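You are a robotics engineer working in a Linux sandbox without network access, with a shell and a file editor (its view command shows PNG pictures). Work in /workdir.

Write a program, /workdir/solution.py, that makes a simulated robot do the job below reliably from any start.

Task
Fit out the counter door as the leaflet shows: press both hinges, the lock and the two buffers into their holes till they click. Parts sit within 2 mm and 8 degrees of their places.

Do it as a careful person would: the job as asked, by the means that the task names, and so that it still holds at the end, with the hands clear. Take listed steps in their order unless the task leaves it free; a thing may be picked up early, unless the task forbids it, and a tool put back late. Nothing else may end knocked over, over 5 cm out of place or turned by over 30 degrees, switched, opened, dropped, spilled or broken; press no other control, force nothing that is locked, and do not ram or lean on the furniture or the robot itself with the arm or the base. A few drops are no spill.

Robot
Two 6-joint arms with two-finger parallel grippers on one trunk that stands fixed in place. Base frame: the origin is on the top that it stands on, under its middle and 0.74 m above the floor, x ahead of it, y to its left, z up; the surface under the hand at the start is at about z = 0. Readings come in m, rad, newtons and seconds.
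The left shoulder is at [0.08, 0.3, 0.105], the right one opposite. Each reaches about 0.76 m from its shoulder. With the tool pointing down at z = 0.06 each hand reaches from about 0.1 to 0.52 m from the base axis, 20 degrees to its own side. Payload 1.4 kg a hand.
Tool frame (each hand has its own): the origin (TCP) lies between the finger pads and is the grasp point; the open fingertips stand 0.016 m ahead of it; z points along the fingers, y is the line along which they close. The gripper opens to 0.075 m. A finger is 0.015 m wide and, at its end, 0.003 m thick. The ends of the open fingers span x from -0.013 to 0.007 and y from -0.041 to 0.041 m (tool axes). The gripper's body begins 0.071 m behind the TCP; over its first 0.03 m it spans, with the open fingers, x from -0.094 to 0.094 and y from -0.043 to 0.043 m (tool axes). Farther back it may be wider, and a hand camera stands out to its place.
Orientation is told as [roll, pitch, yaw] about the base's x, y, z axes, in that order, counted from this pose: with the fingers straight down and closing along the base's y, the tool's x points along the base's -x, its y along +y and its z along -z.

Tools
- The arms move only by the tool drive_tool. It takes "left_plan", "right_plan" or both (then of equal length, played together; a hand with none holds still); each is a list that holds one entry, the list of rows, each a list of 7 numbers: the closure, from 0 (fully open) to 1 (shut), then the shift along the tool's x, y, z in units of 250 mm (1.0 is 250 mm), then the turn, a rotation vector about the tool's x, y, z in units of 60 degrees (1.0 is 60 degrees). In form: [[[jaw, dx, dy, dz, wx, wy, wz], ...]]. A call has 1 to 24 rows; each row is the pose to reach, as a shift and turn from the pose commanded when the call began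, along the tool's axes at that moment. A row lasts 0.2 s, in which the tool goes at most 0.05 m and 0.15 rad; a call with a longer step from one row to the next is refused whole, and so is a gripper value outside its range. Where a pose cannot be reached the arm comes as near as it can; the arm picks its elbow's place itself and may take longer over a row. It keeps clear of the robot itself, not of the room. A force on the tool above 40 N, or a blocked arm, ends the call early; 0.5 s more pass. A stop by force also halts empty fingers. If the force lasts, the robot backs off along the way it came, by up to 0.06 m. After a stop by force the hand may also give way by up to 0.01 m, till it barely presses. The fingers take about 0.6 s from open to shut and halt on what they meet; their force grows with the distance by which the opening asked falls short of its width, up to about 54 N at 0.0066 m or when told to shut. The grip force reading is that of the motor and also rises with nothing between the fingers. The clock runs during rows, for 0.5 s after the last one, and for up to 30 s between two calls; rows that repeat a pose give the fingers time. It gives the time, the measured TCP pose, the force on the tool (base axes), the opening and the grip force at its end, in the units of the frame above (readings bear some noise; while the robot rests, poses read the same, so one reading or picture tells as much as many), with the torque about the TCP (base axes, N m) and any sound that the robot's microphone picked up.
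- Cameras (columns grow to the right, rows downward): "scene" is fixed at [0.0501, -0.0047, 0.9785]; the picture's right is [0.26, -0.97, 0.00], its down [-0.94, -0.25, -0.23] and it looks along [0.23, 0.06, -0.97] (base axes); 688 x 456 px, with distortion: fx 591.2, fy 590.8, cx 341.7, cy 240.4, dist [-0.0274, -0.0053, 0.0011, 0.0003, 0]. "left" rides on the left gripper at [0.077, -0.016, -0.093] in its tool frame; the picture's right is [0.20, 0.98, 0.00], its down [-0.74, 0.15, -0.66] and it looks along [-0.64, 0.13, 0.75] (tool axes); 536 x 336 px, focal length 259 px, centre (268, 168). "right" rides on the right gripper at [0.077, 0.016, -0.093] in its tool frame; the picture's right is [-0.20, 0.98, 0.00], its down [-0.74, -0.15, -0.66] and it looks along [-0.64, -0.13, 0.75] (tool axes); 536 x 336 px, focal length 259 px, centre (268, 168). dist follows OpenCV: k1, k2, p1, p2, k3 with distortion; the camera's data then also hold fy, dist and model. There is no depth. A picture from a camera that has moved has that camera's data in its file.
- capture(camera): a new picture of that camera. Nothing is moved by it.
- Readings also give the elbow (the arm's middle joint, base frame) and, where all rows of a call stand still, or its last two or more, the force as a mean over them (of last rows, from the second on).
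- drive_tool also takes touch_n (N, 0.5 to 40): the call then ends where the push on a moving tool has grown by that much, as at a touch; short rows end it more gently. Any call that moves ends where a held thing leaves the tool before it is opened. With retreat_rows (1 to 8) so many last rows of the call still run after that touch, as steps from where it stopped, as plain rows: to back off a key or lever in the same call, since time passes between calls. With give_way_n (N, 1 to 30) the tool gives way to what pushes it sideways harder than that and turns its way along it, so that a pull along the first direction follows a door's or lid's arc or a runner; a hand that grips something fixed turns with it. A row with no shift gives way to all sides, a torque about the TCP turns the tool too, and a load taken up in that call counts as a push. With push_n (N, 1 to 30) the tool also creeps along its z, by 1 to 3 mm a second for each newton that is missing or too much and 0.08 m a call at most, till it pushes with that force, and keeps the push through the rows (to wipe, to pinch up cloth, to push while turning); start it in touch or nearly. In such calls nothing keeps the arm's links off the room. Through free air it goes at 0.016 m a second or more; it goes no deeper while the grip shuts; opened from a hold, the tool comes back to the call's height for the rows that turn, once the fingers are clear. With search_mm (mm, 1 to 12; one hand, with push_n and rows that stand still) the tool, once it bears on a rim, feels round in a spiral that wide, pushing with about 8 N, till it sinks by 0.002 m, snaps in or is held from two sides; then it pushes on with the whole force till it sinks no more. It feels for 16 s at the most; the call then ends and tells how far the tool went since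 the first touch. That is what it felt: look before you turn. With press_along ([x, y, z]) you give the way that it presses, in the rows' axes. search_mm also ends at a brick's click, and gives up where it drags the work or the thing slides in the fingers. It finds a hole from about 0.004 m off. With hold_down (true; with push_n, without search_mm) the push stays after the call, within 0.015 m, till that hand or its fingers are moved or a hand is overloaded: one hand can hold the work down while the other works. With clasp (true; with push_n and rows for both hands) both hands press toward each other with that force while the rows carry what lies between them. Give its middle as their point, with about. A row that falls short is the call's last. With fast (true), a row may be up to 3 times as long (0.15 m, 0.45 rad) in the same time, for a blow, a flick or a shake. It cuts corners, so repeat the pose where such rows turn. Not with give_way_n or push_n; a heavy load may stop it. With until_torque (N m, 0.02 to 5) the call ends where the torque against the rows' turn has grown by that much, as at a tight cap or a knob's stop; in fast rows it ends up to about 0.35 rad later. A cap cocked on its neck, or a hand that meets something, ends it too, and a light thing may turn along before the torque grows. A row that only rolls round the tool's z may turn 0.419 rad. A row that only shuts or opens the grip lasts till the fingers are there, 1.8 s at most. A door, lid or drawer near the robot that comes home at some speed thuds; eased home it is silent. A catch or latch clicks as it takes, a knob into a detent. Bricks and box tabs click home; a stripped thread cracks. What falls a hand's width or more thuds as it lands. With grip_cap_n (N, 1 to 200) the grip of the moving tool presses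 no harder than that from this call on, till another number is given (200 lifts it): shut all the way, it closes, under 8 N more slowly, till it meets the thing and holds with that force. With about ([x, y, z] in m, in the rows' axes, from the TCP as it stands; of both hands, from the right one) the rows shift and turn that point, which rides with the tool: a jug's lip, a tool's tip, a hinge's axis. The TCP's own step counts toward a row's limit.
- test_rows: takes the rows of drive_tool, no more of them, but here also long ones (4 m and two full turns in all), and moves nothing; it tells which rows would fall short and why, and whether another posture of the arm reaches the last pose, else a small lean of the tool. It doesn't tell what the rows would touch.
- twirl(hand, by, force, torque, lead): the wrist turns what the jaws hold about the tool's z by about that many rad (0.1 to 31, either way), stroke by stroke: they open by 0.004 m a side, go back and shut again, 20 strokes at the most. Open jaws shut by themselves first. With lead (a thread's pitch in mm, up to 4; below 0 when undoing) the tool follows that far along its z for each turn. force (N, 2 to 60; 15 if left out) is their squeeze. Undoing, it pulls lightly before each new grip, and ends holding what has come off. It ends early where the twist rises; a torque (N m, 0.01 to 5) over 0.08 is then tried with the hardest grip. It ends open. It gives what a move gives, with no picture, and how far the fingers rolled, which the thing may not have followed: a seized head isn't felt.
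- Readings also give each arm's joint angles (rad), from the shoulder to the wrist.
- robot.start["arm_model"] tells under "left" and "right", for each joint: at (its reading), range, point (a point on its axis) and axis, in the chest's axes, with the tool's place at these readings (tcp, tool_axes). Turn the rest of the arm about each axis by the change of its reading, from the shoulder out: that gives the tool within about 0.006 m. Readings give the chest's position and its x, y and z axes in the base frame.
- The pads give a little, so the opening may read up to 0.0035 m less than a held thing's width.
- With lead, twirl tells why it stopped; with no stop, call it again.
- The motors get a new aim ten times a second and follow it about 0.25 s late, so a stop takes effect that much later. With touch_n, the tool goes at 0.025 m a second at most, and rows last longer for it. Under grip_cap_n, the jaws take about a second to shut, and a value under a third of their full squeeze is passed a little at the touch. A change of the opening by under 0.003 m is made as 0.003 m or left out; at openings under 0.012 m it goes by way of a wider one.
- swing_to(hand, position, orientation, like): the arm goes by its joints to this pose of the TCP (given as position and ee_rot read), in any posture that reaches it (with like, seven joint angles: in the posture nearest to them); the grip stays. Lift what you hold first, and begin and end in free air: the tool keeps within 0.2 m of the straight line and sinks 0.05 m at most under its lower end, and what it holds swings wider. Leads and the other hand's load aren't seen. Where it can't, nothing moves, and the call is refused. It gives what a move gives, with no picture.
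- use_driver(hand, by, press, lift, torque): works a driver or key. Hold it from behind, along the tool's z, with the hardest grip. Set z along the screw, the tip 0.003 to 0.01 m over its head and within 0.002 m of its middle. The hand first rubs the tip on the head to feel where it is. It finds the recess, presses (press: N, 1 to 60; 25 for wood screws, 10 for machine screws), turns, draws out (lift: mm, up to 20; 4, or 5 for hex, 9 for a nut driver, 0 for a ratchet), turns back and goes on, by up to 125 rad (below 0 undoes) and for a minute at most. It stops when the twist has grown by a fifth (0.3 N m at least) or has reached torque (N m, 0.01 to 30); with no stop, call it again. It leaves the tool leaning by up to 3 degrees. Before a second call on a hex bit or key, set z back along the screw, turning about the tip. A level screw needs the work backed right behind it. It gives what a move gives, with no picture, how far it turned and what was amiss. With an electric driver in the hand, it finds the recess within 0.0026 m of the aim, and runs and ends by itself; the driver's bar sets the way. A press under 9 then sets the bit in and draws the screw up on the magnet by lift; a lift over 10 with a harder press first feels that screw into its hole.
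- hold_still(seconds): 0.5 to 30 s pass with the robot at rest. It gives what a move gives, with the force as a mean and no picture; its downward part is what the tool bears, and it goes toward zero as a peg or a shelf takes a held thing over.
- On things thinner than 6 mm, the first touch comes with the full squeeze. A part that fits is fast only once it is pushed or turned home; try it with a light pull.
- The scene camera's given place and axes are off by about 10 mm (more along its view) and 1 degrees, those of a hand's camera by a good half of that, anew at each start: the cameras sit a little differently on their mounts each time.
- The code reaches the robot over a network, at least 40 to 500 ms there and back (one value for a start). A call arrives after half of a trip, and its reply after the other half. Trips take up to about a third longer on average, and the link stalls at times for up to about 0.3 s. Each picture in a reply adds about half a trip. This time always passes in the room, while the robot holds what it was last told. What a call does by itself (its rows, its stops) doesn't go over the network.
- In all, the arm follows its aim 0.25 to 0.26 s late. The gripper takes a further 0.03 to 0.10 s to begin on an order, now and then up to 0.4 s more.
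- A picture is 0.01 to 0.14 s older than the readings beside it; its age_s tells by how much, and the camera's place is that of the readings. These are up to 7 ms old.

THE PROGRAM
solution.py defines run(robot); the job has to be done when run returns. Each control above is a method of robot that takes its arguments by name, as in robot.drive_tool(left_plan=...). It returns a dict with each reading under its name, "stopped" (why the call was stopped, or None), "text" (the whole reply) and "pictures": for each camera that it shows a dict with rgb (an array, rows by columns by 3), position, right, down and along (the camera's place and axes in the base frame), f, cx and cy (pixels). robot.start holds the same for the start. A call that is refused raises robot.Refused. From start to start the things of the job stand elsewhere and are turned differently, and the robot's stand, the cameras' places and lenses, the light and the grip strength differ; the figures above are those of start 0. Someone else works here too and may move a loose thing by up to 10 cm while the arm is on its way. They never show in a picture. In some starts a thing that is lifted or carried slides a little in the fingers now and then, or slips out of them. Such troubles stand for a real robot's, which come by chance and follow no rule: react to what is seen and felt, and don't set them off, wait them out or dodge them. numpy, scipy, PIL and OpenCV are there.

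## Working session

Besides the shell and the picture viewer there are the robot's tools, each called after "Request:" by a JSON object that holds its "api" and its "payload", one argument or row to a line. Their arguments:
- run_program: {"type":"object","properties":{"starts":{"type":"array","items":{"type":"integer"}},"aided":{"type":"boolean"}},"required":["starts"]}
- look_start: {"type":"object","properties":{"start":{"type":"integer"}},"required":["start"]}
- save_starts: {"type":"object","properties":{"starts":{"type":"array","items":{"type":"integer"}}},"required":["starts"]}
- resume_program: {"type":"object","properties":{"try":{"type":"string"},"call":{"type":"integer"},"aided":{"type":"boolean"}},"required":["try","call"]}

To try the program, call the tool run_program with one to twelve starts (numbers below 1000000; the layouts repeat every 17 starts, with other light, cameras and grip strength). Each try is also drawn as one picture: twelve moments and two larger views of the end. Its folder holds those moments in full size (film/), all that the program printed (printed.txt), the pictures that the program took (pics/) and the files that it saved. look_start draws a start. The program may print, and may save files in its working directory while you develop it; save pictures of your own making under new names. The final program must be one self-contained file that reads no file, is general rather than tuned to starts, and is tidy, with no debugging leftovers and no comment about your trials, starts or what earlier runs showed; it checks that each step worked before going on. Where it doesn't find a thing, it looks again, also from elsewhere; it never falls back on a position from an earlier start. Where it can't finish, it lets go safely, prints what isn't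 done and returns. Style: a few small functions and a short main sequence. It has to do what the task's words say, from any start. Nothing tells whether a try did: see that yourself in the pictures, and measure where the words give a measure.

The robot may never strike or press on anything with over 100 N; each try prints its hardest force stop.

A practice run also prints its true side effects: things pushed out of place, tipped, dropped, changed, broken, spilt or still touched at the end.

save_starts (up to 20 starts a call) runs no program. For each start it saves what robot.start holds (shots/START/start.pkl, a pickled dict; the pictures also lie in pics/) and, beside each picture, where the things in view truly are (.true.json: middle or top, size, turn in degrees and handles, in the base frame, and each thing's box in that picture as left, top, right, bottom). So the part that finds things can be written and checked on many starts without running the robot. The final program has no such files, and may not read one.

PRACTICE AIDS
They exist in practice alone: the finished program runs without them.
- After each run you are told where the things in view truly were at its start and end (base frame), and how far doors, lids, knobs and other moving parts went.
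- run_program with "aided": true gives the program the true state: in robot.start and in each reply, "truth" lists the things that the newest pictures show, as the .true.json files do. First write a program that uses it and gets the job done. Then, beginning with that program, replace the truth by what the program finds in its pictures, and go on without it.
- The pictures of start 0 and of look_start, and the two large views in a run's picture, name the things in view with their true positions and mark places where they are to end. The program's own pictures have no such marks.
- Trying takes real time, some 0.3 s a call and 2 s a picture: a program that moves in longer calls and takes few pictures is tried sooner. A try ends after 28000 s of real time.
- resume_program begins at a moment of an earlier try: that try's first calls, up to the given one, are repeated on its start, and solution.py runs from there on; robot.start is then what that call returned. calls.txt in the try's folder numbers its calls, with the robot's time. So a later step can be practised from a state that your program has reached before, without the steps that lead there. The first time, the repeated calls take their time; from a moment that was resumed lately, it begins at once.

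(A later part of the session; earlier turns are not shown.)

View /workdir/v/s0.png

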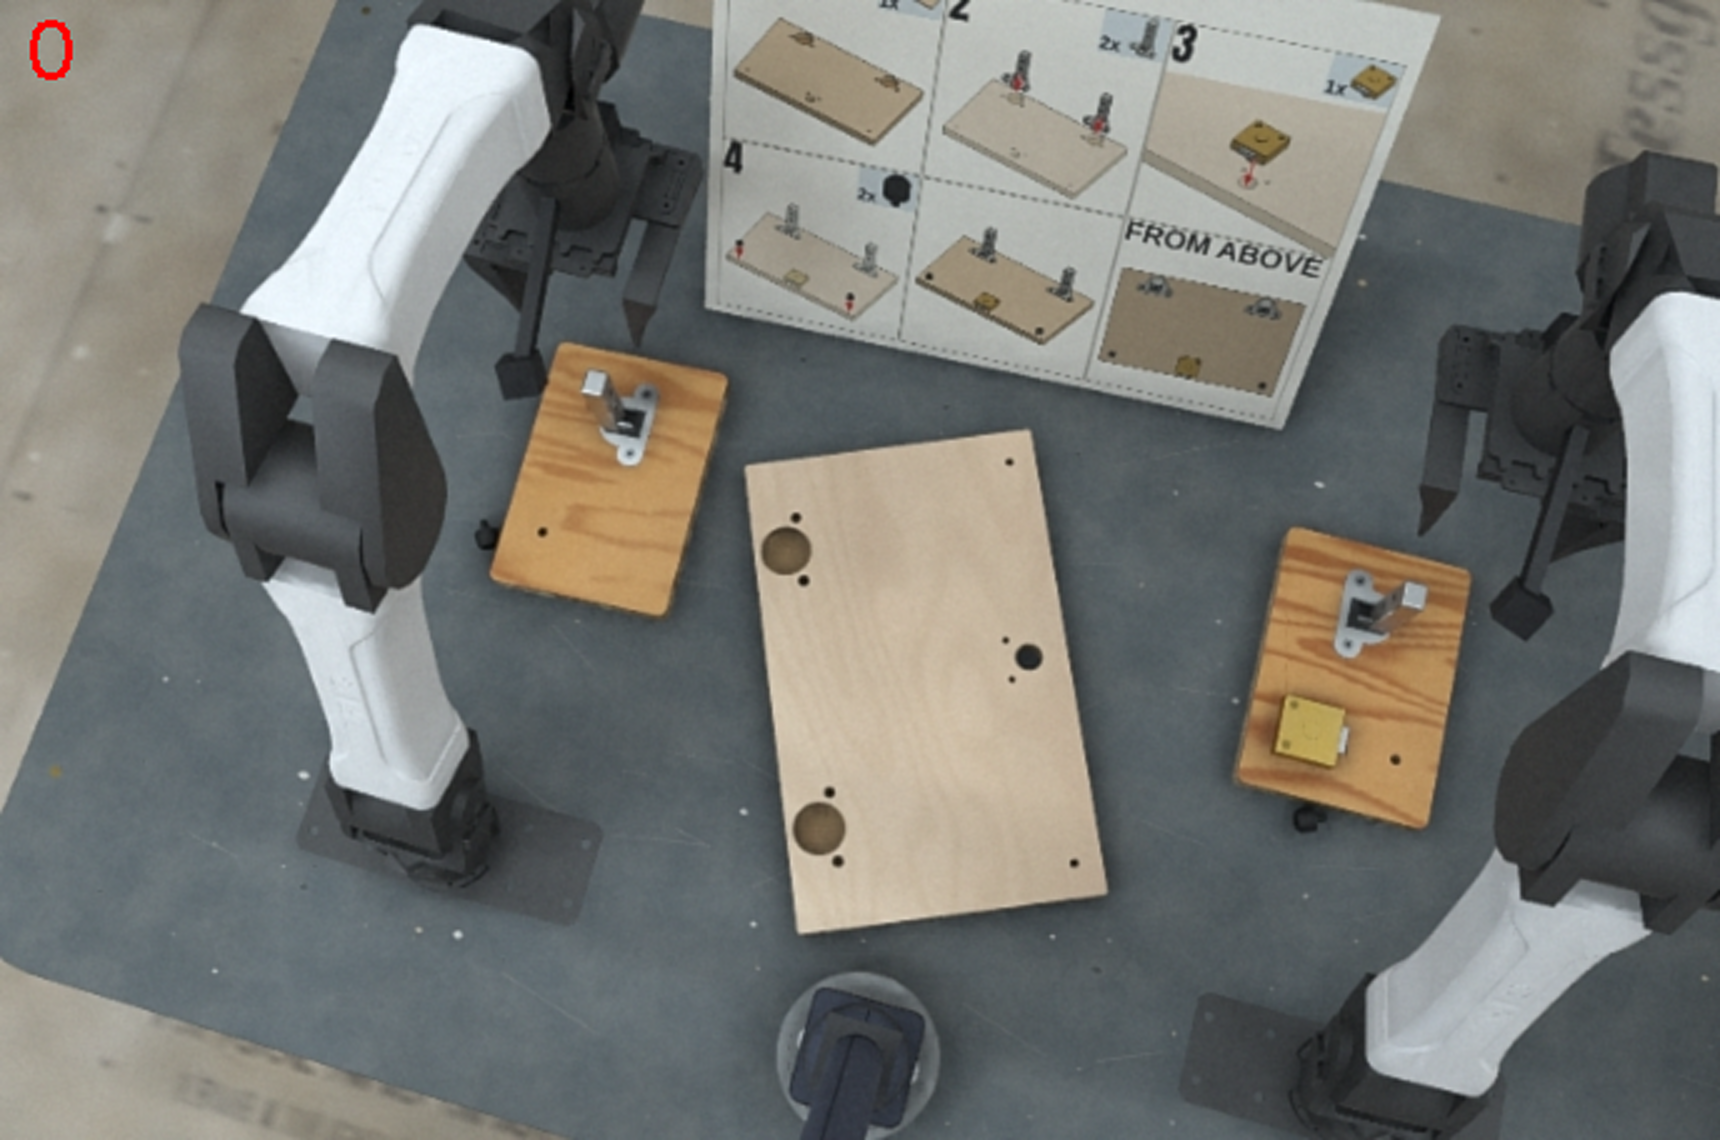

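View /workdir/v/m0.png

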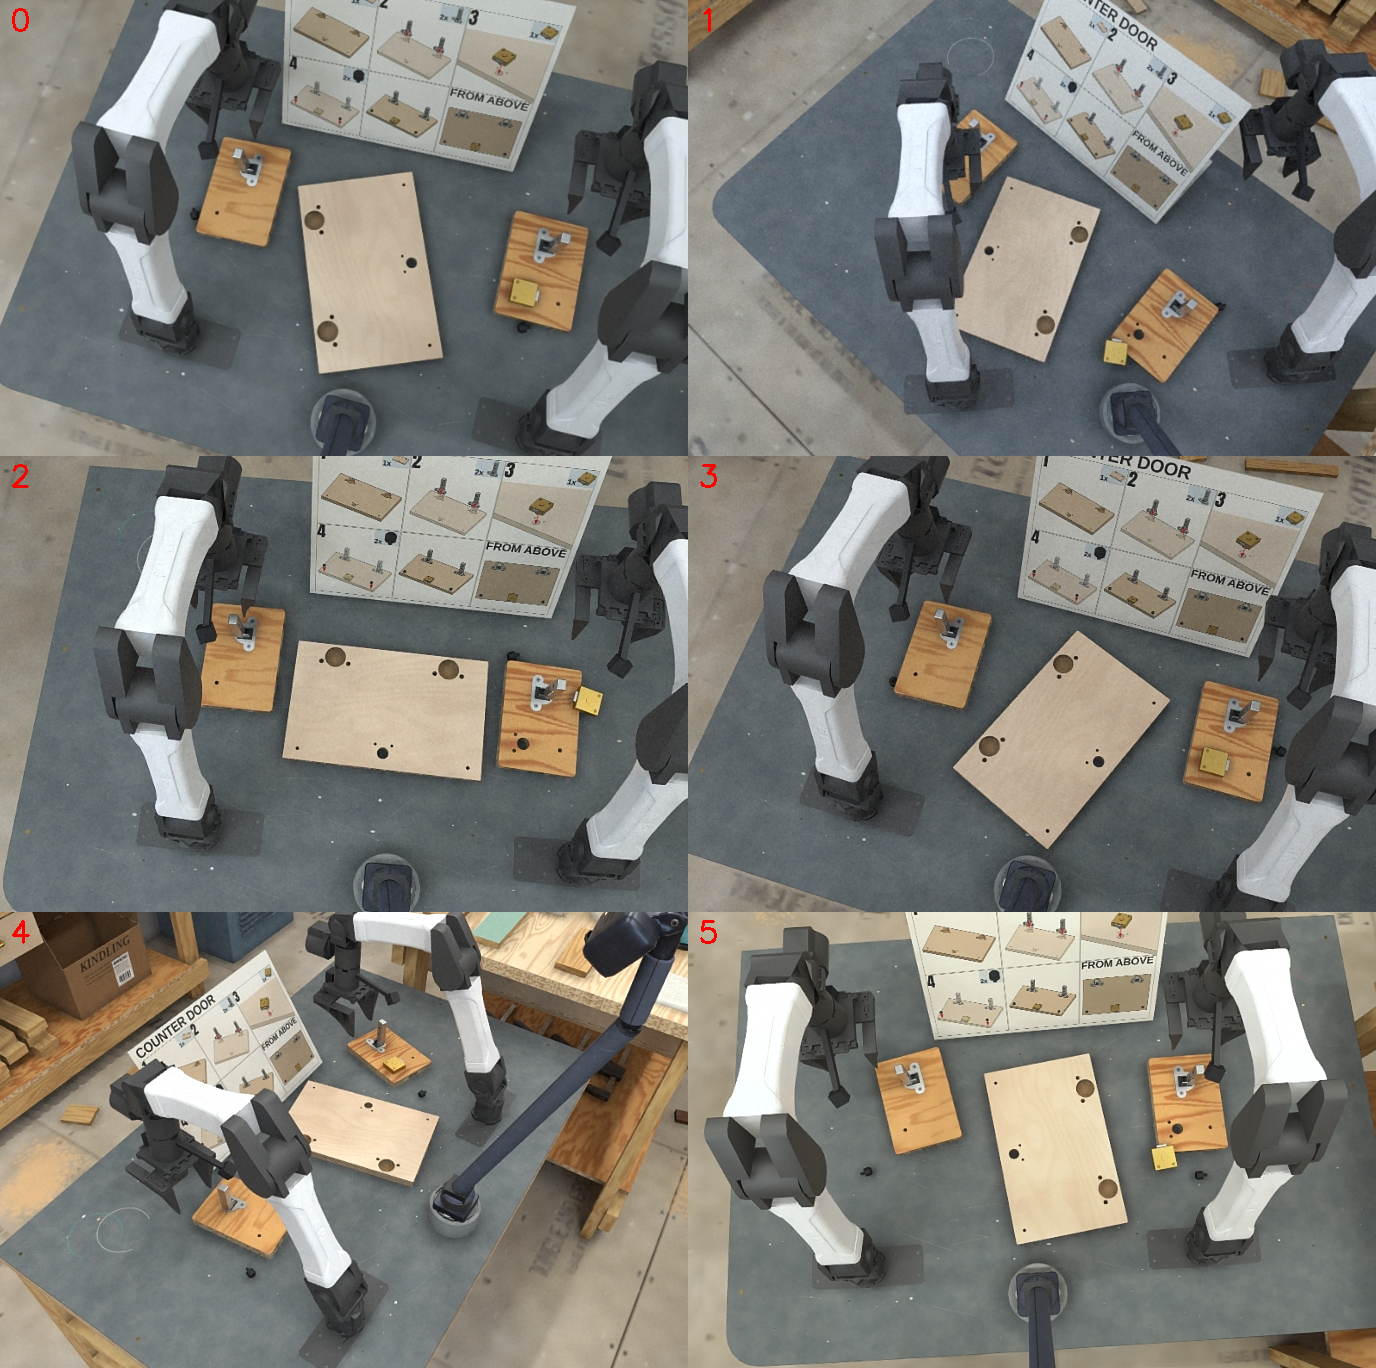

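View /workdir/v/m1.png

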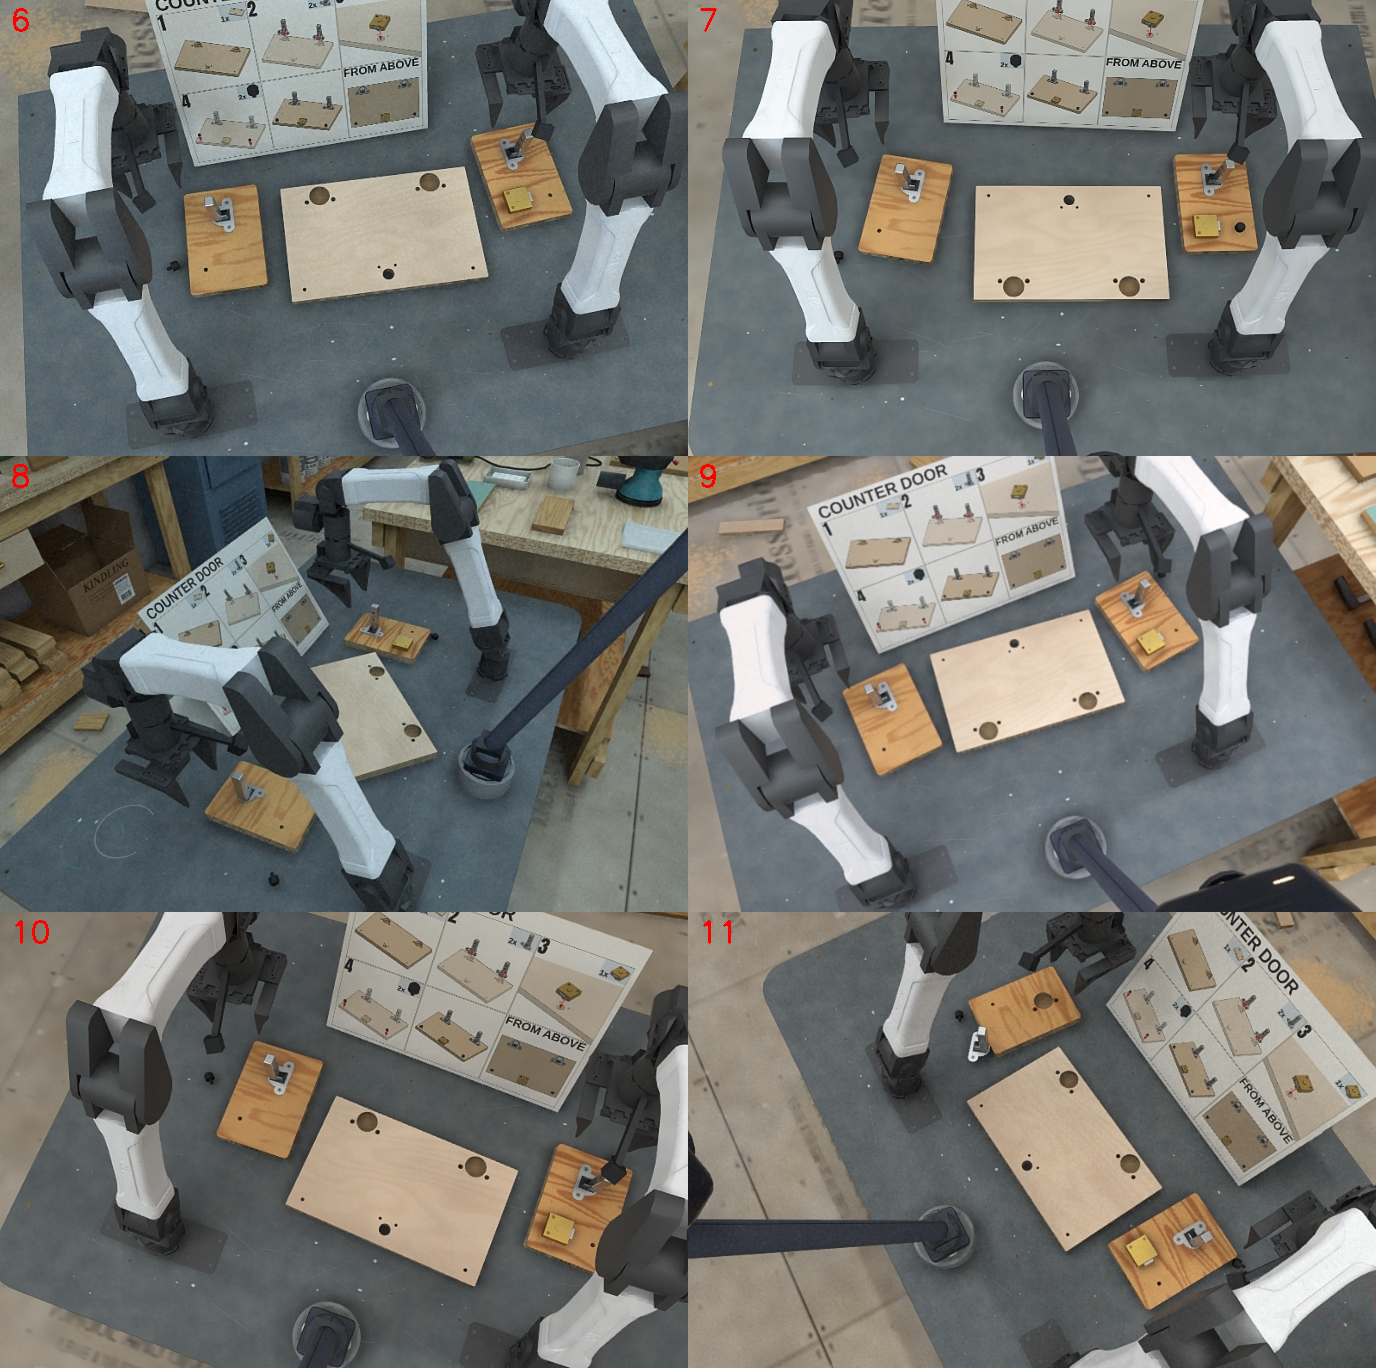

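View /workdir/v/m2.png

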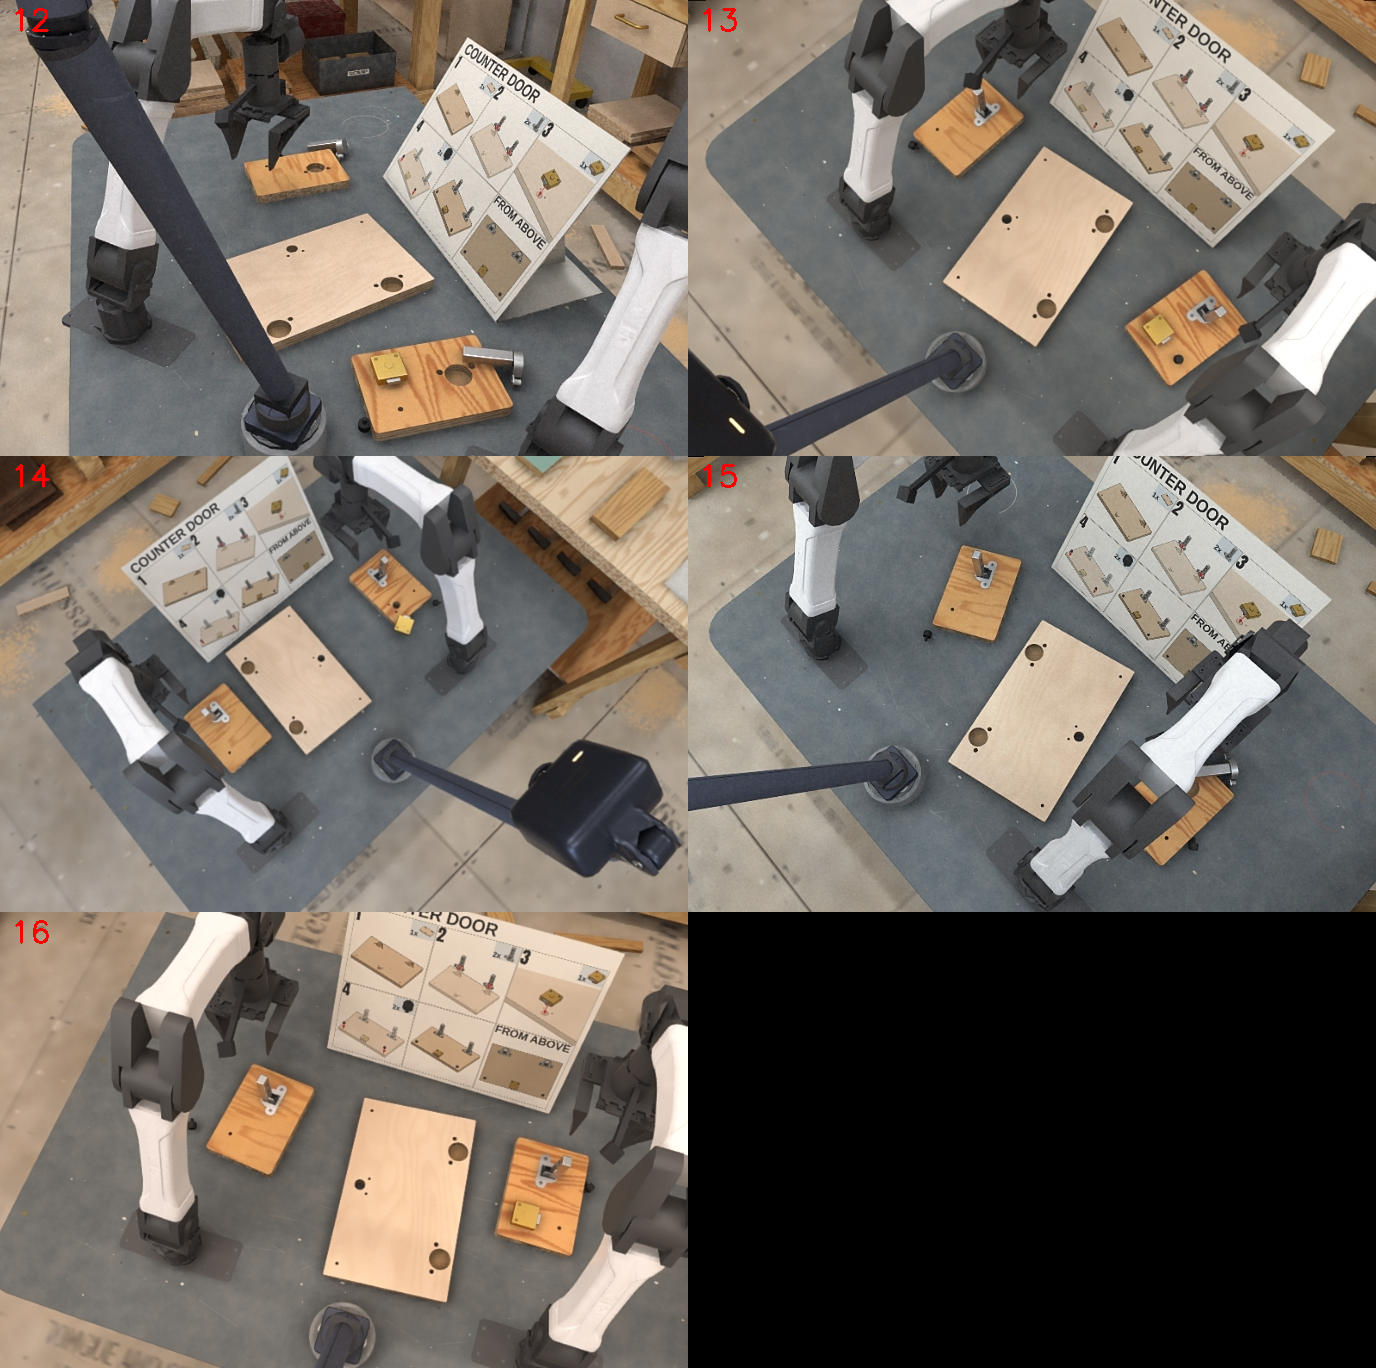

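Request:
{"api": "save_starts", "payload": {
  "starts": [17,18,19,20,21,22,23,24,25,26,27,28,29,30,31,32,33]
}}

```text
shots/17: start.pkl, pics/000_scene.true.json, pics/000_right.true.json, pics/000_left.true.json
shots/18: start.pkl, pics/000_scene.true.json, pics/000_right.true.json, pics/000_left.true.json
shots/19: start.pkl, pics/000_scene.true.json, pics/000_right.true.json, pics/000_left.true.json
shots/20: start.pkl, pics/000_scene.true.json, pics/000_right.true.json, pics/000_left.true.json
shots/21: start.pkl, pics/000_scene.true.json, pics/000_right.true.json, pics/000_left.true.json
shots/22: start.pkl, pics/000_scene.true.json, pics/000_right.true.json, pics/000_left.true.json
shots/23: start.pkl, pics/000_scene.true.json, pics/000_right.true.json, pics/000_left.true.json
shots/24: start.pkl, pics/000_scene.true.json, pics/000_right.true.json, pics/000_left.true.json
shots/25: start.pkl, pics/000_scene.true.json, pics/000_right.true.json, pics/000_left.true.json
shots/26: start.pkl, pics/000_scene.true.json, pics/000_right.true.json, pics/000_left.true.json
shots/27: start.pkl, pics/000_scene.true.json, pics/000_right.true.json, pics/000_left.true.json
shots/28: start.pkl, pics/000_scene.true.json, pics/000_right.true.json, pics/000_left.true.json
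shots/29: start.pkl, pics/000_scene.true.json, pics/000_right.true.json, pics/000_left.true.json
shots/30: start.pkl, pics/000_scene.true.json, pics/000_right.true.json, pics/000_left.true.json
shots/31: start.pkl, pics/000_scene.true.json, pics/000_right.true.json, pics/000_left.true.json
shots/32: start.pkl, pics/000_scene.true.json, pics/000_right.true.json, pics/000_left.true.json
shots/33: start.pkl, pics/000_scene.true.json, pics/000_right.true.json, pics/000_left.true.json
```

Request:
{"api": "look_start", "payload": {
  "start": 12
}}

```text
clock: 0.0
left_position: [0.3981, 0.2939, 0.1107]
left_ee_rot: [-0.012, 0.007, 0.005]
left_ft_force: [0.0, 0.2, 0.2]
left_moment: [-0.01, -0.05, 0.01]
left_width: 0.0749
left_finger_force: 0.0
left_joint angles: [0.01, 0.436, 0.0, 1.349, 1.363, 1.559, 0.016]
left_elbow: [0.1918, 0.299, 0.3441]
right_position: [0.3793, -0.4067, 0.1197]
right_ee_rot: [0.012, 0.021, -0.016]
right_ft_force: [0.0, 0.3, 0.1]
right_moment: [-0.03, 0.01, 0.02]
right_width: 0.0749
right_finger_force: 0.0
right_joint angles: [-0.29, 0.44, 0.0, 1.311, 1.414, 1.566, -0.274]
right_elbow: [0.1872, -0.338, 0.3439]
chest position: [0.0, -0.0001, 0.1052]
chest axes: [[1.0, 0.0, 0.0], [0.0, 1.0, 0.0], [0.0, 0.0, 1.0]]
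pictures: runs/003_start12/pics/000_scene.png, runs/003_start12/pics/000_right.png, runs/003_start12/pics/000_left.png
```

View /workdir/runs/003_start12/pics/000_scene.png

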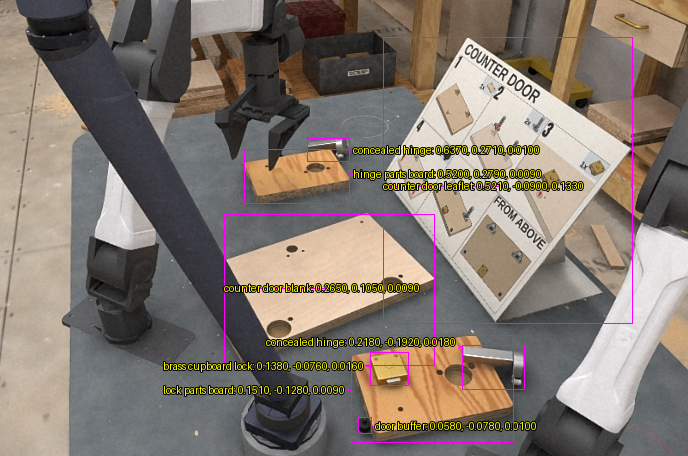

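```bash
cd /workdir; python3 -c "
import pickle, numpy as np, cv2, json
for i in [0,17,1,18,9,26,12,29,15,32,2,19,14,31]:
    s=pickle.load(open(f'shots/{i}/start.pkl','rb'))
    t=json.load(open(f'shots/{i}/pics/000_scene.true.json'))
    print(i, s['pictures']['scene']['position'], s['pictures']['scene']['f'], {k:v for k,v in s['pictures']['left'].items() if k in ('f','cx','cy','dist','fy')}, s['pictures']['left']['rgb'].shape)
    print('   ',[(x['name'][:9],x['centre'],x['yaw'],x['tilt']) for x in t['things'] if 'board' not in x['name'] and 'leaf' not in x['name']])
for i in range(34):
    s=pickle.load(open(f'shots/{i}/start.pkl','rb'))
    p=s['pictures']
    print(i,p['scene']['position'],p['scene']['along'],p['scene']['f'],p['scene']['rgb'].shape,p['left']['f'],p['right']['f'],p['left']['rgb'].shape, 'dist' in p['left'])
"
```

```text
0 [ 0.0501 -0.0047  0.9785] 591.2 {'f': 259.4, 'cx': 268.0, 'cy': 168.0} (336, 536, 3)
    [('counter d', [0.247, 0.026, 0.009], 22.0, 0), ('concealed', [0.366, 0.27, 0.046], 2.0, 1), ('concealed', [0.36, -0.255, 0.046], -180.0, 1), ('door buff', [0.266, 0.342, 0.008], -149.0, 90), ('door buff', [0.219, -0.247, 0.008], 112.0, 90)]
17 [-0.0274 -0.0728  0.95  ] 585.9 {'f': 259.4, 'cx': 268.0, 'cy': 168.0} (336, 536, 3)
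    [('counter d', [0.247, 0.026, 0.009], 22.0, 0), ('concealed', [0.366, 0.27, 0.046], 2.0, 1), ('concealed', [0.36, -0.255, 0.046], -180.0, 1), ('door buff', [0.266, 0.342, 0.008], -149.0, 90), ('door buff', [0.219, -0.247, 0.008], 112.0, 90)]
1 [0.0258 0.1881 0.9938] 527.3 {'f': 259.4, 'cx': 268.0, 'cy': 168.0} (336, 536, 3)
    [('counter d', [0.286, 0.165, 0.009], 155.0, 0), ('concealed', [0.555, 0.239, 0.046], -44.0, 1), ('concealed', [0.18, -0.117, 0.046], 135.0, 1), ('door buff', [0.55, 0.351, 0.008], -66.0, 90), ('door buff', [0.179, -0.204, 0.008], 101.0, 90)]
18 [-0.4222  0.0051  0.6044] 624.0 {'f': 259.4, 'cx': 268.0, 'cy': 168.0} (336, 536, 3)
    [('counter d', [0.286, 0.165, 0.009], 155.0, 0), ('concealed', [0.555, 0.239, 0.046], -44.0, 1), ('concealed', [0.18, -0.117, 0.046], 135.0, 1), ('door buff', [0.55, 0.351, 0.008], -66.0, 90), ('door buff', [0.179, -0.204, 0.008], 101.0, 90)]
9 [-0.0388  0.0871  0.9814] 560.1 {'f': 259.4, 'cx': 268.0, 'cy': 168.0} (336, 536, 3)
    [('counter d', [0.317, -0.044, 0.009], 85.0, 0), ('concealed', [0.381, 0.216, 0.046], 4.0, 1), ('concealed', [0.379, -0.303, 0.046], -173.0, 1), ('door buff', [0.424, -0.387, 0.011], 57.0, 125)]
26 [0.0016 0.013  1.0027] 624.0 {'f': 259.4, 'cx': 268.0, 'cy': 168.0} (336, 536, 3)
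    [('counter d', [0.317, -0.044, 0.009], 85.0, 0), ('concealed', [0.381, 0.216, 0.046], 4.0, 1), ('concealed', [0.379, -0.303, 0.046], -173.0, 1), ('door buff', [0.322, 0.338, 0.008], -116.0, 90), ('door buff', [0.424, -0.387, 0.011], 57.0, 125)]
12 [-0.357  -0.2434  0.6462] 615.9 {'f': 259.4, 'cx': 268.0, 'cy': 168.0} (336, 536, 3)
    [('counter d', [0.265, 0.105, 0.009], 146.0, 0), ('concealed', [0.637, 0.271, 0.01], -168.0, 106), ('concealed', [0.218, -0.192, 0.018], -163.0, 91), ('door buff', [0.562, 0.34, 0.01], -19.0, 180), ('door buff', [0.058, -0.078, 0.01], 49.0, 180)]
29 [-0.7197 -0.1389  0.7992] 624.0 {'f': 259.4, 'cx': 268.0, 'cy': 168.0} (336, 536, 3)
    [('counter d', [0.265, 0.105, 0.009], 146.0, 0), ('concealed', [0.637, 0.271, 0.01], -168.0, 106), ('concealed', [0.218, -0.192, 0.018], -163.0, 91), ('door buff', [0.562, 0.34, 0.01], -19.0, 180), ('door buff', [0.058, -0.078, 0.01], 50.0, 180)]
15 [ 0.0667 -0.2701  0.9974] 560.8 {'f': 259.4, 'cx': 268.0, 'cy': 168.0} (336, 536, 3)
    [('counter d', [0.265, -0.098, 0.009], 15.0, 0), ('concealed', [0.379, 0.19, 0.046], 30.0, 1), ('concealed', [0.41, -0.375, 0.018], -127.0, 91), ('door buff', [0.214, 0.17, 0.008], 34.0, 90), ('door buff', [0.295, -0.436, 0.008], -141.0, 90)]
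32 [0.0034 0.019  0.9998] 563.8 {'f': 259.4, 'cx': 268.0, 'cy': 168.0} (336, 536, 3)
    [('counter d', [0.265, -0.098, 0.009], 15.0, 0), ('concealed', [0.379, 0.19, 0.046], 30.0, 1), ('concealed', [0.41, -0.375, 0.018], -127.0, 91), ('door buff', [0.214, 0.17, 0.008], 34.0, 90)]
2 [0.0467 0.0608 1.0124] 624.0 {'f': 259.4, 'cx': 268.0, 'cy': 168.0} (336, 536, 3)
    [('counter d', [0.28, 0.018, 0.009], -92.0, 0), ('concealed', [0.388, 0.267, 0.046], -1.0, 1), ('concealed', [0.328, -0.237, 0.046], 176.0, 1), ('door buff', [0.393, -0.19, 0.008], 110.0, 90)]
19 [-0.2713 -0.5903  0.4502] 624.0 {'f': 259.4, 'cx': 268.0, 'cy': 168.0} (336, 536, 3)
    [('counter d', [0.28, 0.018, 0.009], -92.0, 0), ('concealed', [0.388, 0.267, 0.046], -1.0, 1), ('concealed', [0.328, -0.237, 0.046], 176.0, 1), ('door buff', [0.295, 0.385, 0.008], 16.0, 90), ('door buff', [0.393, -0.19, 0.008], 110.0, 90)]
14 [0.0191 0.1532 1.0028] 429.2 {'f': 259.4, 'cx': 268.0, 'cy': 168.0} (336, 536, 3)
    [('counter d', [0.3, 0.028, 0.009], -3.0, 0), ('concealed', [0.36, 0.231, 0.046], 0.0, 1), ('concealed', [0.36, -0.305, 0.046], 180.0, 1), ('door buff', [0.209, -0.366, 0.008], 144.0, 90)]
31 [0.0749 0.0325 1.0312] 461.0 {'f': 259.4, 'cx': 268.0, 'cy': 168.0} (336, 536, 3)
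    [('counter d', [0.3, 0.028, 0.009], -3.0, 0), ('concealed', [0.36, 0.231, 0.046], 0.0, 1), ('concealed', [0.36, -0.305, 0.046], 180.0, 1), ('door buff', [0.245, 0.336, 0.008], -51.0, 90), ('door buff', [0.209, -0.366, 0.008], 144.0, 90)]
0 [ 0.0501 -0.0047  0.9785] [ 0.2264  0.0602 -0.9722] 591.2 (456, 688, 3) 259.4 259.4 (336, 536, 3) False
1 [0.0258 0.1881 0.9938] [ 0.3218 -0.023  -0.9465] 527.3 (456, 688, 3) 259.4 259.4 (336, 536, 3) False
2 [0.0467 0.0608 1.0124] [ 0.2309  0.0197 -0.9728] 624.0 (456, 688, 3) 259.4 259.4 (336, 536, 3) False
3 [-0.0224 -0.0334  0.9882] [ 0.3045  0.0931 -0.9479] 624.0 (456, 688, 3) 259.4 259.4 (336, 536, 3) False
4 [-0.2022  0.7136  1.0351] [ 0.3654 -0.5581 -0.745 ] 624.0 (456, 688, 3) 259.4 259.4 (336, 536, 3) False
5 [ 0.0683 -0.0043  0.9943] [ 0.1845 -0.0123 -0.9827] 550.7 (456, 688, 3) 259.4 259.4 (336, 536, 3) False
6 [-0.0503  0.0762  0.9762] [ 0.3386 -0.0669 -0.9386] 624.0 (456, 688, 3) 259.4 259.4 (336, 536, 3) False
7 [-0.0608  0.039   1.0001] [ 0.3191 -0.0129 -0.9476] 624.0 (456, 688, 3) 259.4 259.4 (336, 536, 3) False
8 [-0.0296  0.593   0.7492] [ 0.3192 -0.637  -0.7017] 491.1 (456, 688, 3) 259.4 259.4 (336, 536, 3) False
9 [-0.0388  0.0871  0.9814] [ 0.2974 -0.1276 -0.9462] 560.1 (456, 688, 3) 259.4 259.4 (336, 536, 3) False
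10 [ 0.0292 -0.0309  1.0166] [ 0.2379  0.085  -0.9676] 624.0 (456, 688, 3) 259.4 259.4 (336, 536, 3) False
11 [ 0.052  -0.1806  0.9851] [ 0.1468  0.263  -0.9536] 579.6 (456, 688, 3) 259.4 259.4 (336, 536, 3) False
12 [-0.357  -0.2434  0.6462] [ 0.6987  0.3515 -0.623 ] 615.9 (456, 688, 3) 259.4 259.4 (336, 536, 3) False
13 [ 0.0234 -0.1225  0.9945] [ 0.1984  0.2018 -0.9591] 558.8 (456, 688, 3) 259.4 259.4 (336, 536, 3) False
14 [0.0191 0.1532 1.0028] [ 0.1647 -0.1585 -0.9735] 429.2 (456, 688, 3) 259.4 259.4 (336, 536, 3) False
15 [ 0.0667 -0.2701  0.9974] [ 0.2086  0.2193 -0.9531] 560.8 (456, 688, 3) 259.4 259.4 (336, 536, 3) False
16 [-0.049  -0.023   0.9902] [ 0.3217  0.1009 -0.9414] 601.6 (456, 688, 3) 259.4 259.4 (336, 536, 3) False
17 [-0.0274 -0.0728  0.95  ] [ 0.3177  0.1475 -0.9367] 585.9 (456, 688, 3) 259.4 259.4 (336, 536, 3) False
18 [-0.4222  0.0051  0.6044] [ 0.819   0.1133 -0.5625] 624.0 (456, 688, 3) 259.4 259.4 (336, 536, 3) False
19 [-0.2713 -0.5903  0.4502] [ 0.6626  0.6566 -0.3603] 624.0 (456, 688, 3) 259.4 259.4 (336, 536, 3) False
20 [-0.0896 -0.006   0.9636] [ 0.3833  0.0635 -0.9214] 624.0 (456, 688, 3) 259.4 259.4 (336, 536, 3) False
21 [-0.5287  0.8998  1.2561] [ 0.4712 -0.5433 -0.6949] 624.0 (456, 688, 3) 259.4 259.4 (336, 536, 3) False
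22 [ 0.0374 -0.0649  0.9852] [ 0.1891  0.1204 -0.9746] 558.7 (456, 688, 3) 259.4 259.4 (336, 536, 3) False
23 [-0.0809  0.0498  0.9672] [ 0.3621 -0.081  -0.9286] 624.0 (456, 688, 3) 259.4 259.4 (336, 536, 3) False
24 [ 0.0231 -0.0024  1.018 ] [ 0.2258  0.0919 -0.9698] 624.0 (456, 688, 3) 259.4 259.4 (336, 536, 3) False
25 [-0.0511  0.0809  0.9976] [ 0.269  -0.1071 -0.9572] 478.9 (456, 688, 3) 259.4 259.4 (336, 536, 3) False
26 [0.0016 0.013  1.0027] [ 0.3122 -0.0082 -0.95  ] 624.0 (456, 688, 3) 259.4 259.4 (336, 536, 3) False
27 [ 0.0456 -0.0394  1.0203] [ 0.2117  0.0899 -0.9732] 610.3 (456, 688, 3) 259.4 259.4 (336, 536, 3) False
28 [-0.1783  0.2258  1.2989] [ 0.2944 -0.1445 -0.9447] 624.0 (456, 688, 3) 259.4 259.4 (336, 536, 3) False
29 [-0.7197 -0.1389  0.7992] [ 0.7954  0.1964 -0.5734] 624.0 (456, 688, 3) 259.4 259.4 (336, 536, 3) False
30 [-0.0409 -0.121   0.9765] [ 0.2885  0.2163 -0.9327] 577.1 (456, 688, 3) 259.4 259.4 (336, 536, 3) False
31 [0.0749 0.0325 1.0312] [ 0.1356 -0.0593 -0.989 ] 461.0 (456, 688, 3) 259.4 259.4 (336, 536, 3) False
32 [0.0034 0.019  0.9998] [ 0.2508 -0.0178 -0.9679] 563.8 (456, 688, 3) 259.4 259.4 (336, 536, 3) False
33 [-0.0934 -0.0752  0.9685] [ 0.3681  0.1596 -0.916 ] 593.5 (456, 688, 3) 259.4 259.4 (336, 536, 3) False
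```

```bash
cd /workdir; python3 -c "
import pickle, numpy as np, cv2, json
ims=[]
for i in [18,19,21,29]:
    s=pickle.load(open(f'shots/{i}/start.pkl','rb'))
    im=s['pictures']['scene']['rgb'][:,:,::-1].copy()
    cv2.putText(im,str(i),(10,30),0,1,(0,0,255),2)
    ims.append(im)
a=ims
cv2.imwrite(f'v/m3.png',np.vstack([np.hstack(a[0:2]),np.hstack(a[2:4])]))
"
cat > solution.py <<'E'
import numpy as np, pickle, time
def run(robot):
    print([a for a in dir(robot) if not a.startswith('_')])
    print(robot.start.keys())
    print(robot.start.get('truth'))
    r=robot.drive_tool(left_plan=[[[0,0,0,-0.1,0,0,0],[0,0,0,-0.2,0,0,0],[0,0,0,-0.3,0,0,0],[0,0,0,-0.4,0,0,0]]])
    print(r['text']); print(r.keys(), r['pictures'].keys())
    r=robot.capture(camera='left')
    print(r['text']); print(r.keys(), r['pictures'].keys())
    print(r.get('truth'))
    r=robot.hold_still(seconds=1)
    print(r['text']); print(r.keys(), r['pictures'].keys())
    r=robot.test_rows(left_plan=[[[0,-2,0,0,0,0,0]]])
    print(r['text']); print(r.keys(), r['pictures'].keys())
    r=robot.swing_to(hand='right',position=[0.3,-0.3,0.25],orientation=[0,0.3,0])
    print(r['text']); print(r.keys(), r['pictures'].keys())
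    r=robot.drive_tool(left_plan=[[[1,0,0,0,0,0,0]]],right_plan=[[[0.5,0,0,0,0,0,0]]])
    print(r['text']); print(r.keys(), r['pictures'].keys())
E
```

```text
(no output)
```

View /workdir/v/m3.png

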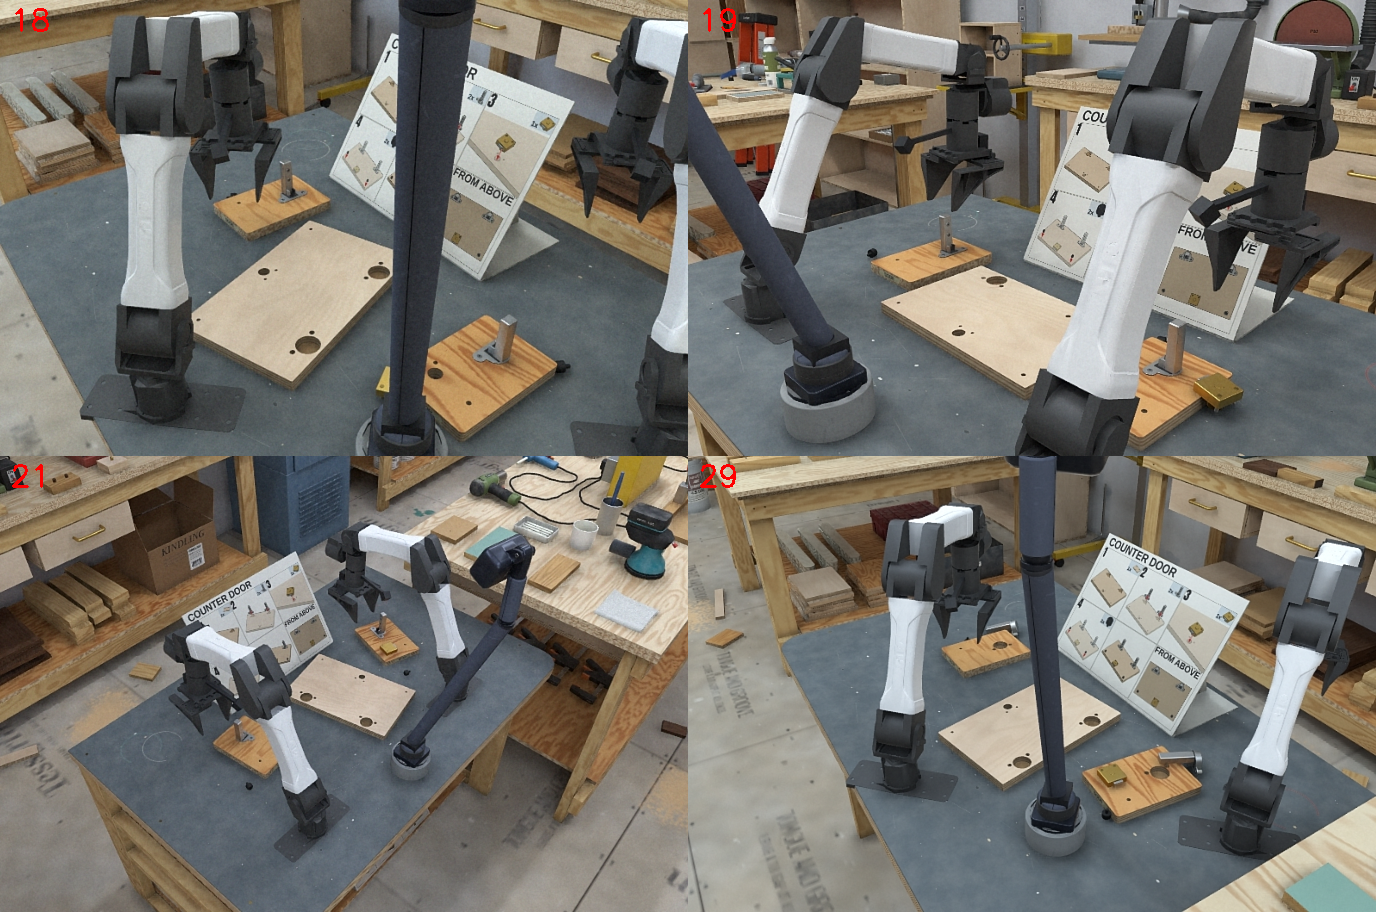

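Request:
{"api": "run_program", "payload": {
  "starts": [0],
  "aided": true
}}

```text
start 0: the program crashed; ended at 3 s after 5 calls; force stops 0; side effects: none; picture: runs/004_start0/film.png
truly, at the start (base frame, m): counter door blank middle [0.247, 0.026, 0.009], turned 22.0 degrees; concealed hinge middle [0.366, 0.27, 0.046], turned 2.0 degrees; concealed hinge middle [0.36, -0.255, 0.046], turned -180.0 degrees; brass cupboard lock middle [0.272, -0.232, 0.016], turned 0.0 degrees; door buffer middle [0.266, 0.342, 0.008], turned -149.0 degrees; door buffer middle [0.219, -0.247, 0.008], turned 112.0 degrees; hinge parts board middle [0.326, 0.268, 0.009], turned -88.0 degrees; lock parts board middle [0.32, -0.255, 0.009], turned -90.0 degrees; counter door leaflet middle [0.572, 0.037, 0.133], turned -88.0 degrees
truly, at the end (base frame, m): counter door blank middle [0.247, 0.026, 0.009], turned 22.0 degrees; concealed hinge middle [0.366, 0.27, 0.046], turned 2.0 degrees; concealed hinge middle [0.36, -0.255, 0.046], turned -180.0 degrees; brass cupboard lock middle [0.272, -0.232, 0.016], turned 0.0 degrees; door buffer middle [0.266, 0.342, 0.008], turned -149.0 degrees; door buffer middle [0.219, -0.247, 0.008], turned 112.0 degrees; lock parts board middle [0.32, -0.255, 0.009], turned -90.0 degrees; hinge parts board middle [0.326, 0.268, 0.009], turned -88.0 degrees; counter door leaflet middle [0.572, 0.037, 0.133], turned -88.0 degrees
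name': 'lock parts board', 'centre': [0.32, -0.255, 0.009], 'size': [0.125, 0.18, 0.018], 'yaw': -90.0, 'tilt': 0, 'foot_top_z': [0.0, 0.018]}, {'name': 'hinge parts board', 'centre': [0.326, 0.268, 0.009], 'size': [0.125, 0.18, 0.018], 'yaw': -88.0, 'tilt': 0, 'foot_top_z': [0.0, 0.018]}, {'name': 'counter door leaflet', 'centre': [0.572, 0.037, 0.133], 'size': [0.42, 0.193, 0.265], 'yaw': -88.0, 'tilt': 0, 'foot_top_z': [0.0, 0.265]}]
clock: 2.9
left_position: [0.3985, 0.294, 0.1534]
left_ee_rot: [-0.012, -0.01, 0.011]
left_ft_force: [-2.1, -0.4, -1.0]
left_mean force: [-2.76, -0.03, -1.6]
left_moment: [-0.01, -0.04, 0.04]
left_width: 0.075
left_finger_force: 0.0
left_joint angles: [0.009, 0.442, 0.0, 1.168, 1.522, 1.559, 0.019]
left_elbow: [0.1931, 0.2991, 0.344]
right_position: [0.3979, -0.293, 0.1214]
right_ee_rot: [0.014, 0.019, -0.009]
right_ft_force: [0.0, -0.7, 0.3]
right_mean force: [0.07, 0.01, -0.06]
right_moment: [-0.03, 0.02, 0.02]
right_width: 0.075
right_finger_force: 0.0
right_joint angles: [0.01, 0.45, 0.0, 1.29, 1.421, 1.557, 0.019]
right_elbow: [0.1951, -0.298, 0.3429]
chest position: [-0.0, -0.0, 0.105]
chest axes: [[1.0, 0.0, 0.0], [0.0, 1.0, 0.0], [0.0, 0.0, 1.0]]
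dict_keys(['stopped', 'text', 'clock', 'left_position', 'left_ee_rot', 'left_ft_force', 'left_mean force', 'left_moment', 'left_width', 'left_finger_force', 'left_joint angles', 'left_elbow', 'right_position', 'right_ee_rot', 'right_ft_force', 'right_mean force', 'right_moment', 'right_width', 'right_finger_force', 'right_joint angles', 'right_elbow', 'chest position', 'chest axes', 'truth', 'pictures']) dict_keys([])
left hand would fall short: row 1 (row 1: joint 4 at its end (1 is at the shoulder); short by 0.496 m and 0.0 rad; no clear posture reaches the last pose from here)
dict_keys(['stopped', 'text', 'left hand would fall short', 'truth', 'pictures']) dict_keys([])
Traceback (most recent call last):
  File "solution.py", line 15, in run
    r=robot.swing_to(hand='right',position=[0.3,-0.3,0.25],orientation=[0,0.3,0])
Refused: it found no way there; nothing moved
```

```bash
cd /workdir; ls -R runs/004_start0; cat runs/004_start0/calls.txt; cut -c1-400 runs/004_start0/printed.txt | grep -v -E "^(right_|chest)" | head -70
```

```text
runs/004_start0:
calls.txt
film
film.png
pics
printed.txt
solution.py

runs/004_start0/film:
00_0s.png
01_0s.png
02_0s.png
03_0s.png
04_0s.png
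05_0s.png
06_3s.png
07_3s.png
08_3s.png
09_3s.png
10_3s.png
11_3s.png

runs/004_start0/pics:
000_left.json
000_left.png
000_right.json
000_right.png
000_scene.json
000_scene.png
002_left.json
002_left.png
1 1.0 s drive_tool
2 1.1 s capture
3 2.9 s hold_still
4 3.0 s test_rows
['Refused', 'start']
dict_keys(['stopped', 'text', 'clock', 'left_position', 'left_ee_rot', 'left_ft_force', 'left_moment', 'left_width', 'left_finger_force', 'left_joint angles', 'left_elbow', 'right_position', 'right_ee_rot', 'right_ft_force', 'right_moment', 'right_width', 'right_finger_force', 'right_joint angles', 'right_elbow', 'chest position', 'chest axes', 'truth', 'pictures', 'arm_model'])
[{'name': 'counter door blank', 'centre': [0.247, 0.026, 0.009], 'size': [0.32, 0.2, 0.018], 'yaw': 22.0, 'tilt': 0, 'foot_top_z': [0.0, 0.018]}, {'name': 'concealed hinge', 'centre': [0.366, 0.27, 0.046], 'size': [0.062, 0.037, 0.08], 'yaw': 2.0, 'tilt': 1, 'foot_top_z': [0.006, 0.086]}, {'name': 'concealed hinge', 'centre': [0.36, -0.255, 0.046], 'size': [0.062, 0.037, 0.08], 'yaw': -180.0, 'til
clock: 1.0
left_position: [0.4015, 0.294, 0.1528]
left_ee_rot: [-0.012, -0.023, 0.01]
left_ft_force: [-3.7, -0.5, -1.3]
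left_moment: [-0.01, -0.05, 0.01]
left_width: 0.075
left_finger_force: 0.1
left_joint angles: [0.009, 0.442, 0.0, 1.168, 1.51, 1.559, 0.019]
left_elbow: [0.1931, 0.2991, 0.344]
left hand out of reach, approached as far as the arm can: row 2 (row 2: joint 4 at its end (1 is at the shoulder); short by 0.013 m and 0.0 rad)
left joints allow a turn about the tool's z of: [2.094, -2.094]
dict_keys(['stopped', 'text', 'clock', 'left_position', 'left_ee_rot', 'left_ft_force', 'left_moment', 'left_width', 'left_finger_force', 'left_joint angles', 'left_elbow', 'left hand out of reach, approached as far as the arm can', 'right_position', 'right_ee_rot', 'right_ft_force', 'right_moment', 'right_width', 'right_finger_force', 'right_joint angles', 'right_elbow', "left joints allow a turn
taken
dict_keys(['stopped', 'text', 'taken', 'truth', 'pictures']) dict_keys(['left'])
[{'name': 'counter door blank', 'centre': [0.247, 0.026, 0.009], 'size': [0.32, 0.2, 0.018], 'yaw': 22.0, 'tilt': 0, 'foot_top_z': [0.0, 0.018]}, {'name': 'concealed hinge', 'centre': [0.366, 0.27, 0.046], 'size': [0.062, 0.037, 0.08], 'yaw': 2.0, 'tilt': 1, 'foot_top_z': [0.006, 0.086]}, {'name': 'concealed hinge', 'centre': [0.36, -0.255, 0.046], 'size': [0.062, 0.037, 0.08], 'yaw': -180.0, 'til
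clock: 2.9
left_position: [0.3985, 0.294, 0.1534]
left_ee_rot: [-0.012, -0.01, 0.011]
left_ft_force: [-2.1, -0.4, -1.0]
left_mean force: [-2.76, -0.03, -1.6]
left_moment: [-0.01, -0.04, 0.04]
left_width: 0.075
left_finger_force: 0.0
left_joint angles: [0.009, 0.442, 0.0, 1.168, 1.522, 1.559, 0.019]
left_elbow: [0.1931, 0.2991, 0.344]
dict_keys(['stopped', 'text', 'clock', 'left_position', 'left_ee_rot', 'left_ft_force', 'left_mean force', 'left_moment', 'left_width', 'left_finger_force', 'left_joint angles', 'left_elbow', 'right_position', 'right_ee_rot', 'right_ft_force', 'right_mean force', 'right_moment', 'right_width', 'right_finger_force', 'right_joint angles', 'right_elbow', 'chest position', 'chest axes', 'truth', 'pict
left hand would fall short: row 1 (row 1: joint 4 at its end (1 is at the shoulder); short by 0.496 m and 0.0 rad; no clear posture reaches the last pose from here)
dict_keys(['stopped', 'text', 'left hand would fall short', 'truth', 'pictures']) dict_keys([])
Traceback (most recent call last):
  File "solution.py", line 15, in run
    r=robot.swing_to(hand='right',position=[0.3,-0.3,0.25],orientation=[0,0.3,0])
Refused: it found no way there; nothing moved
```

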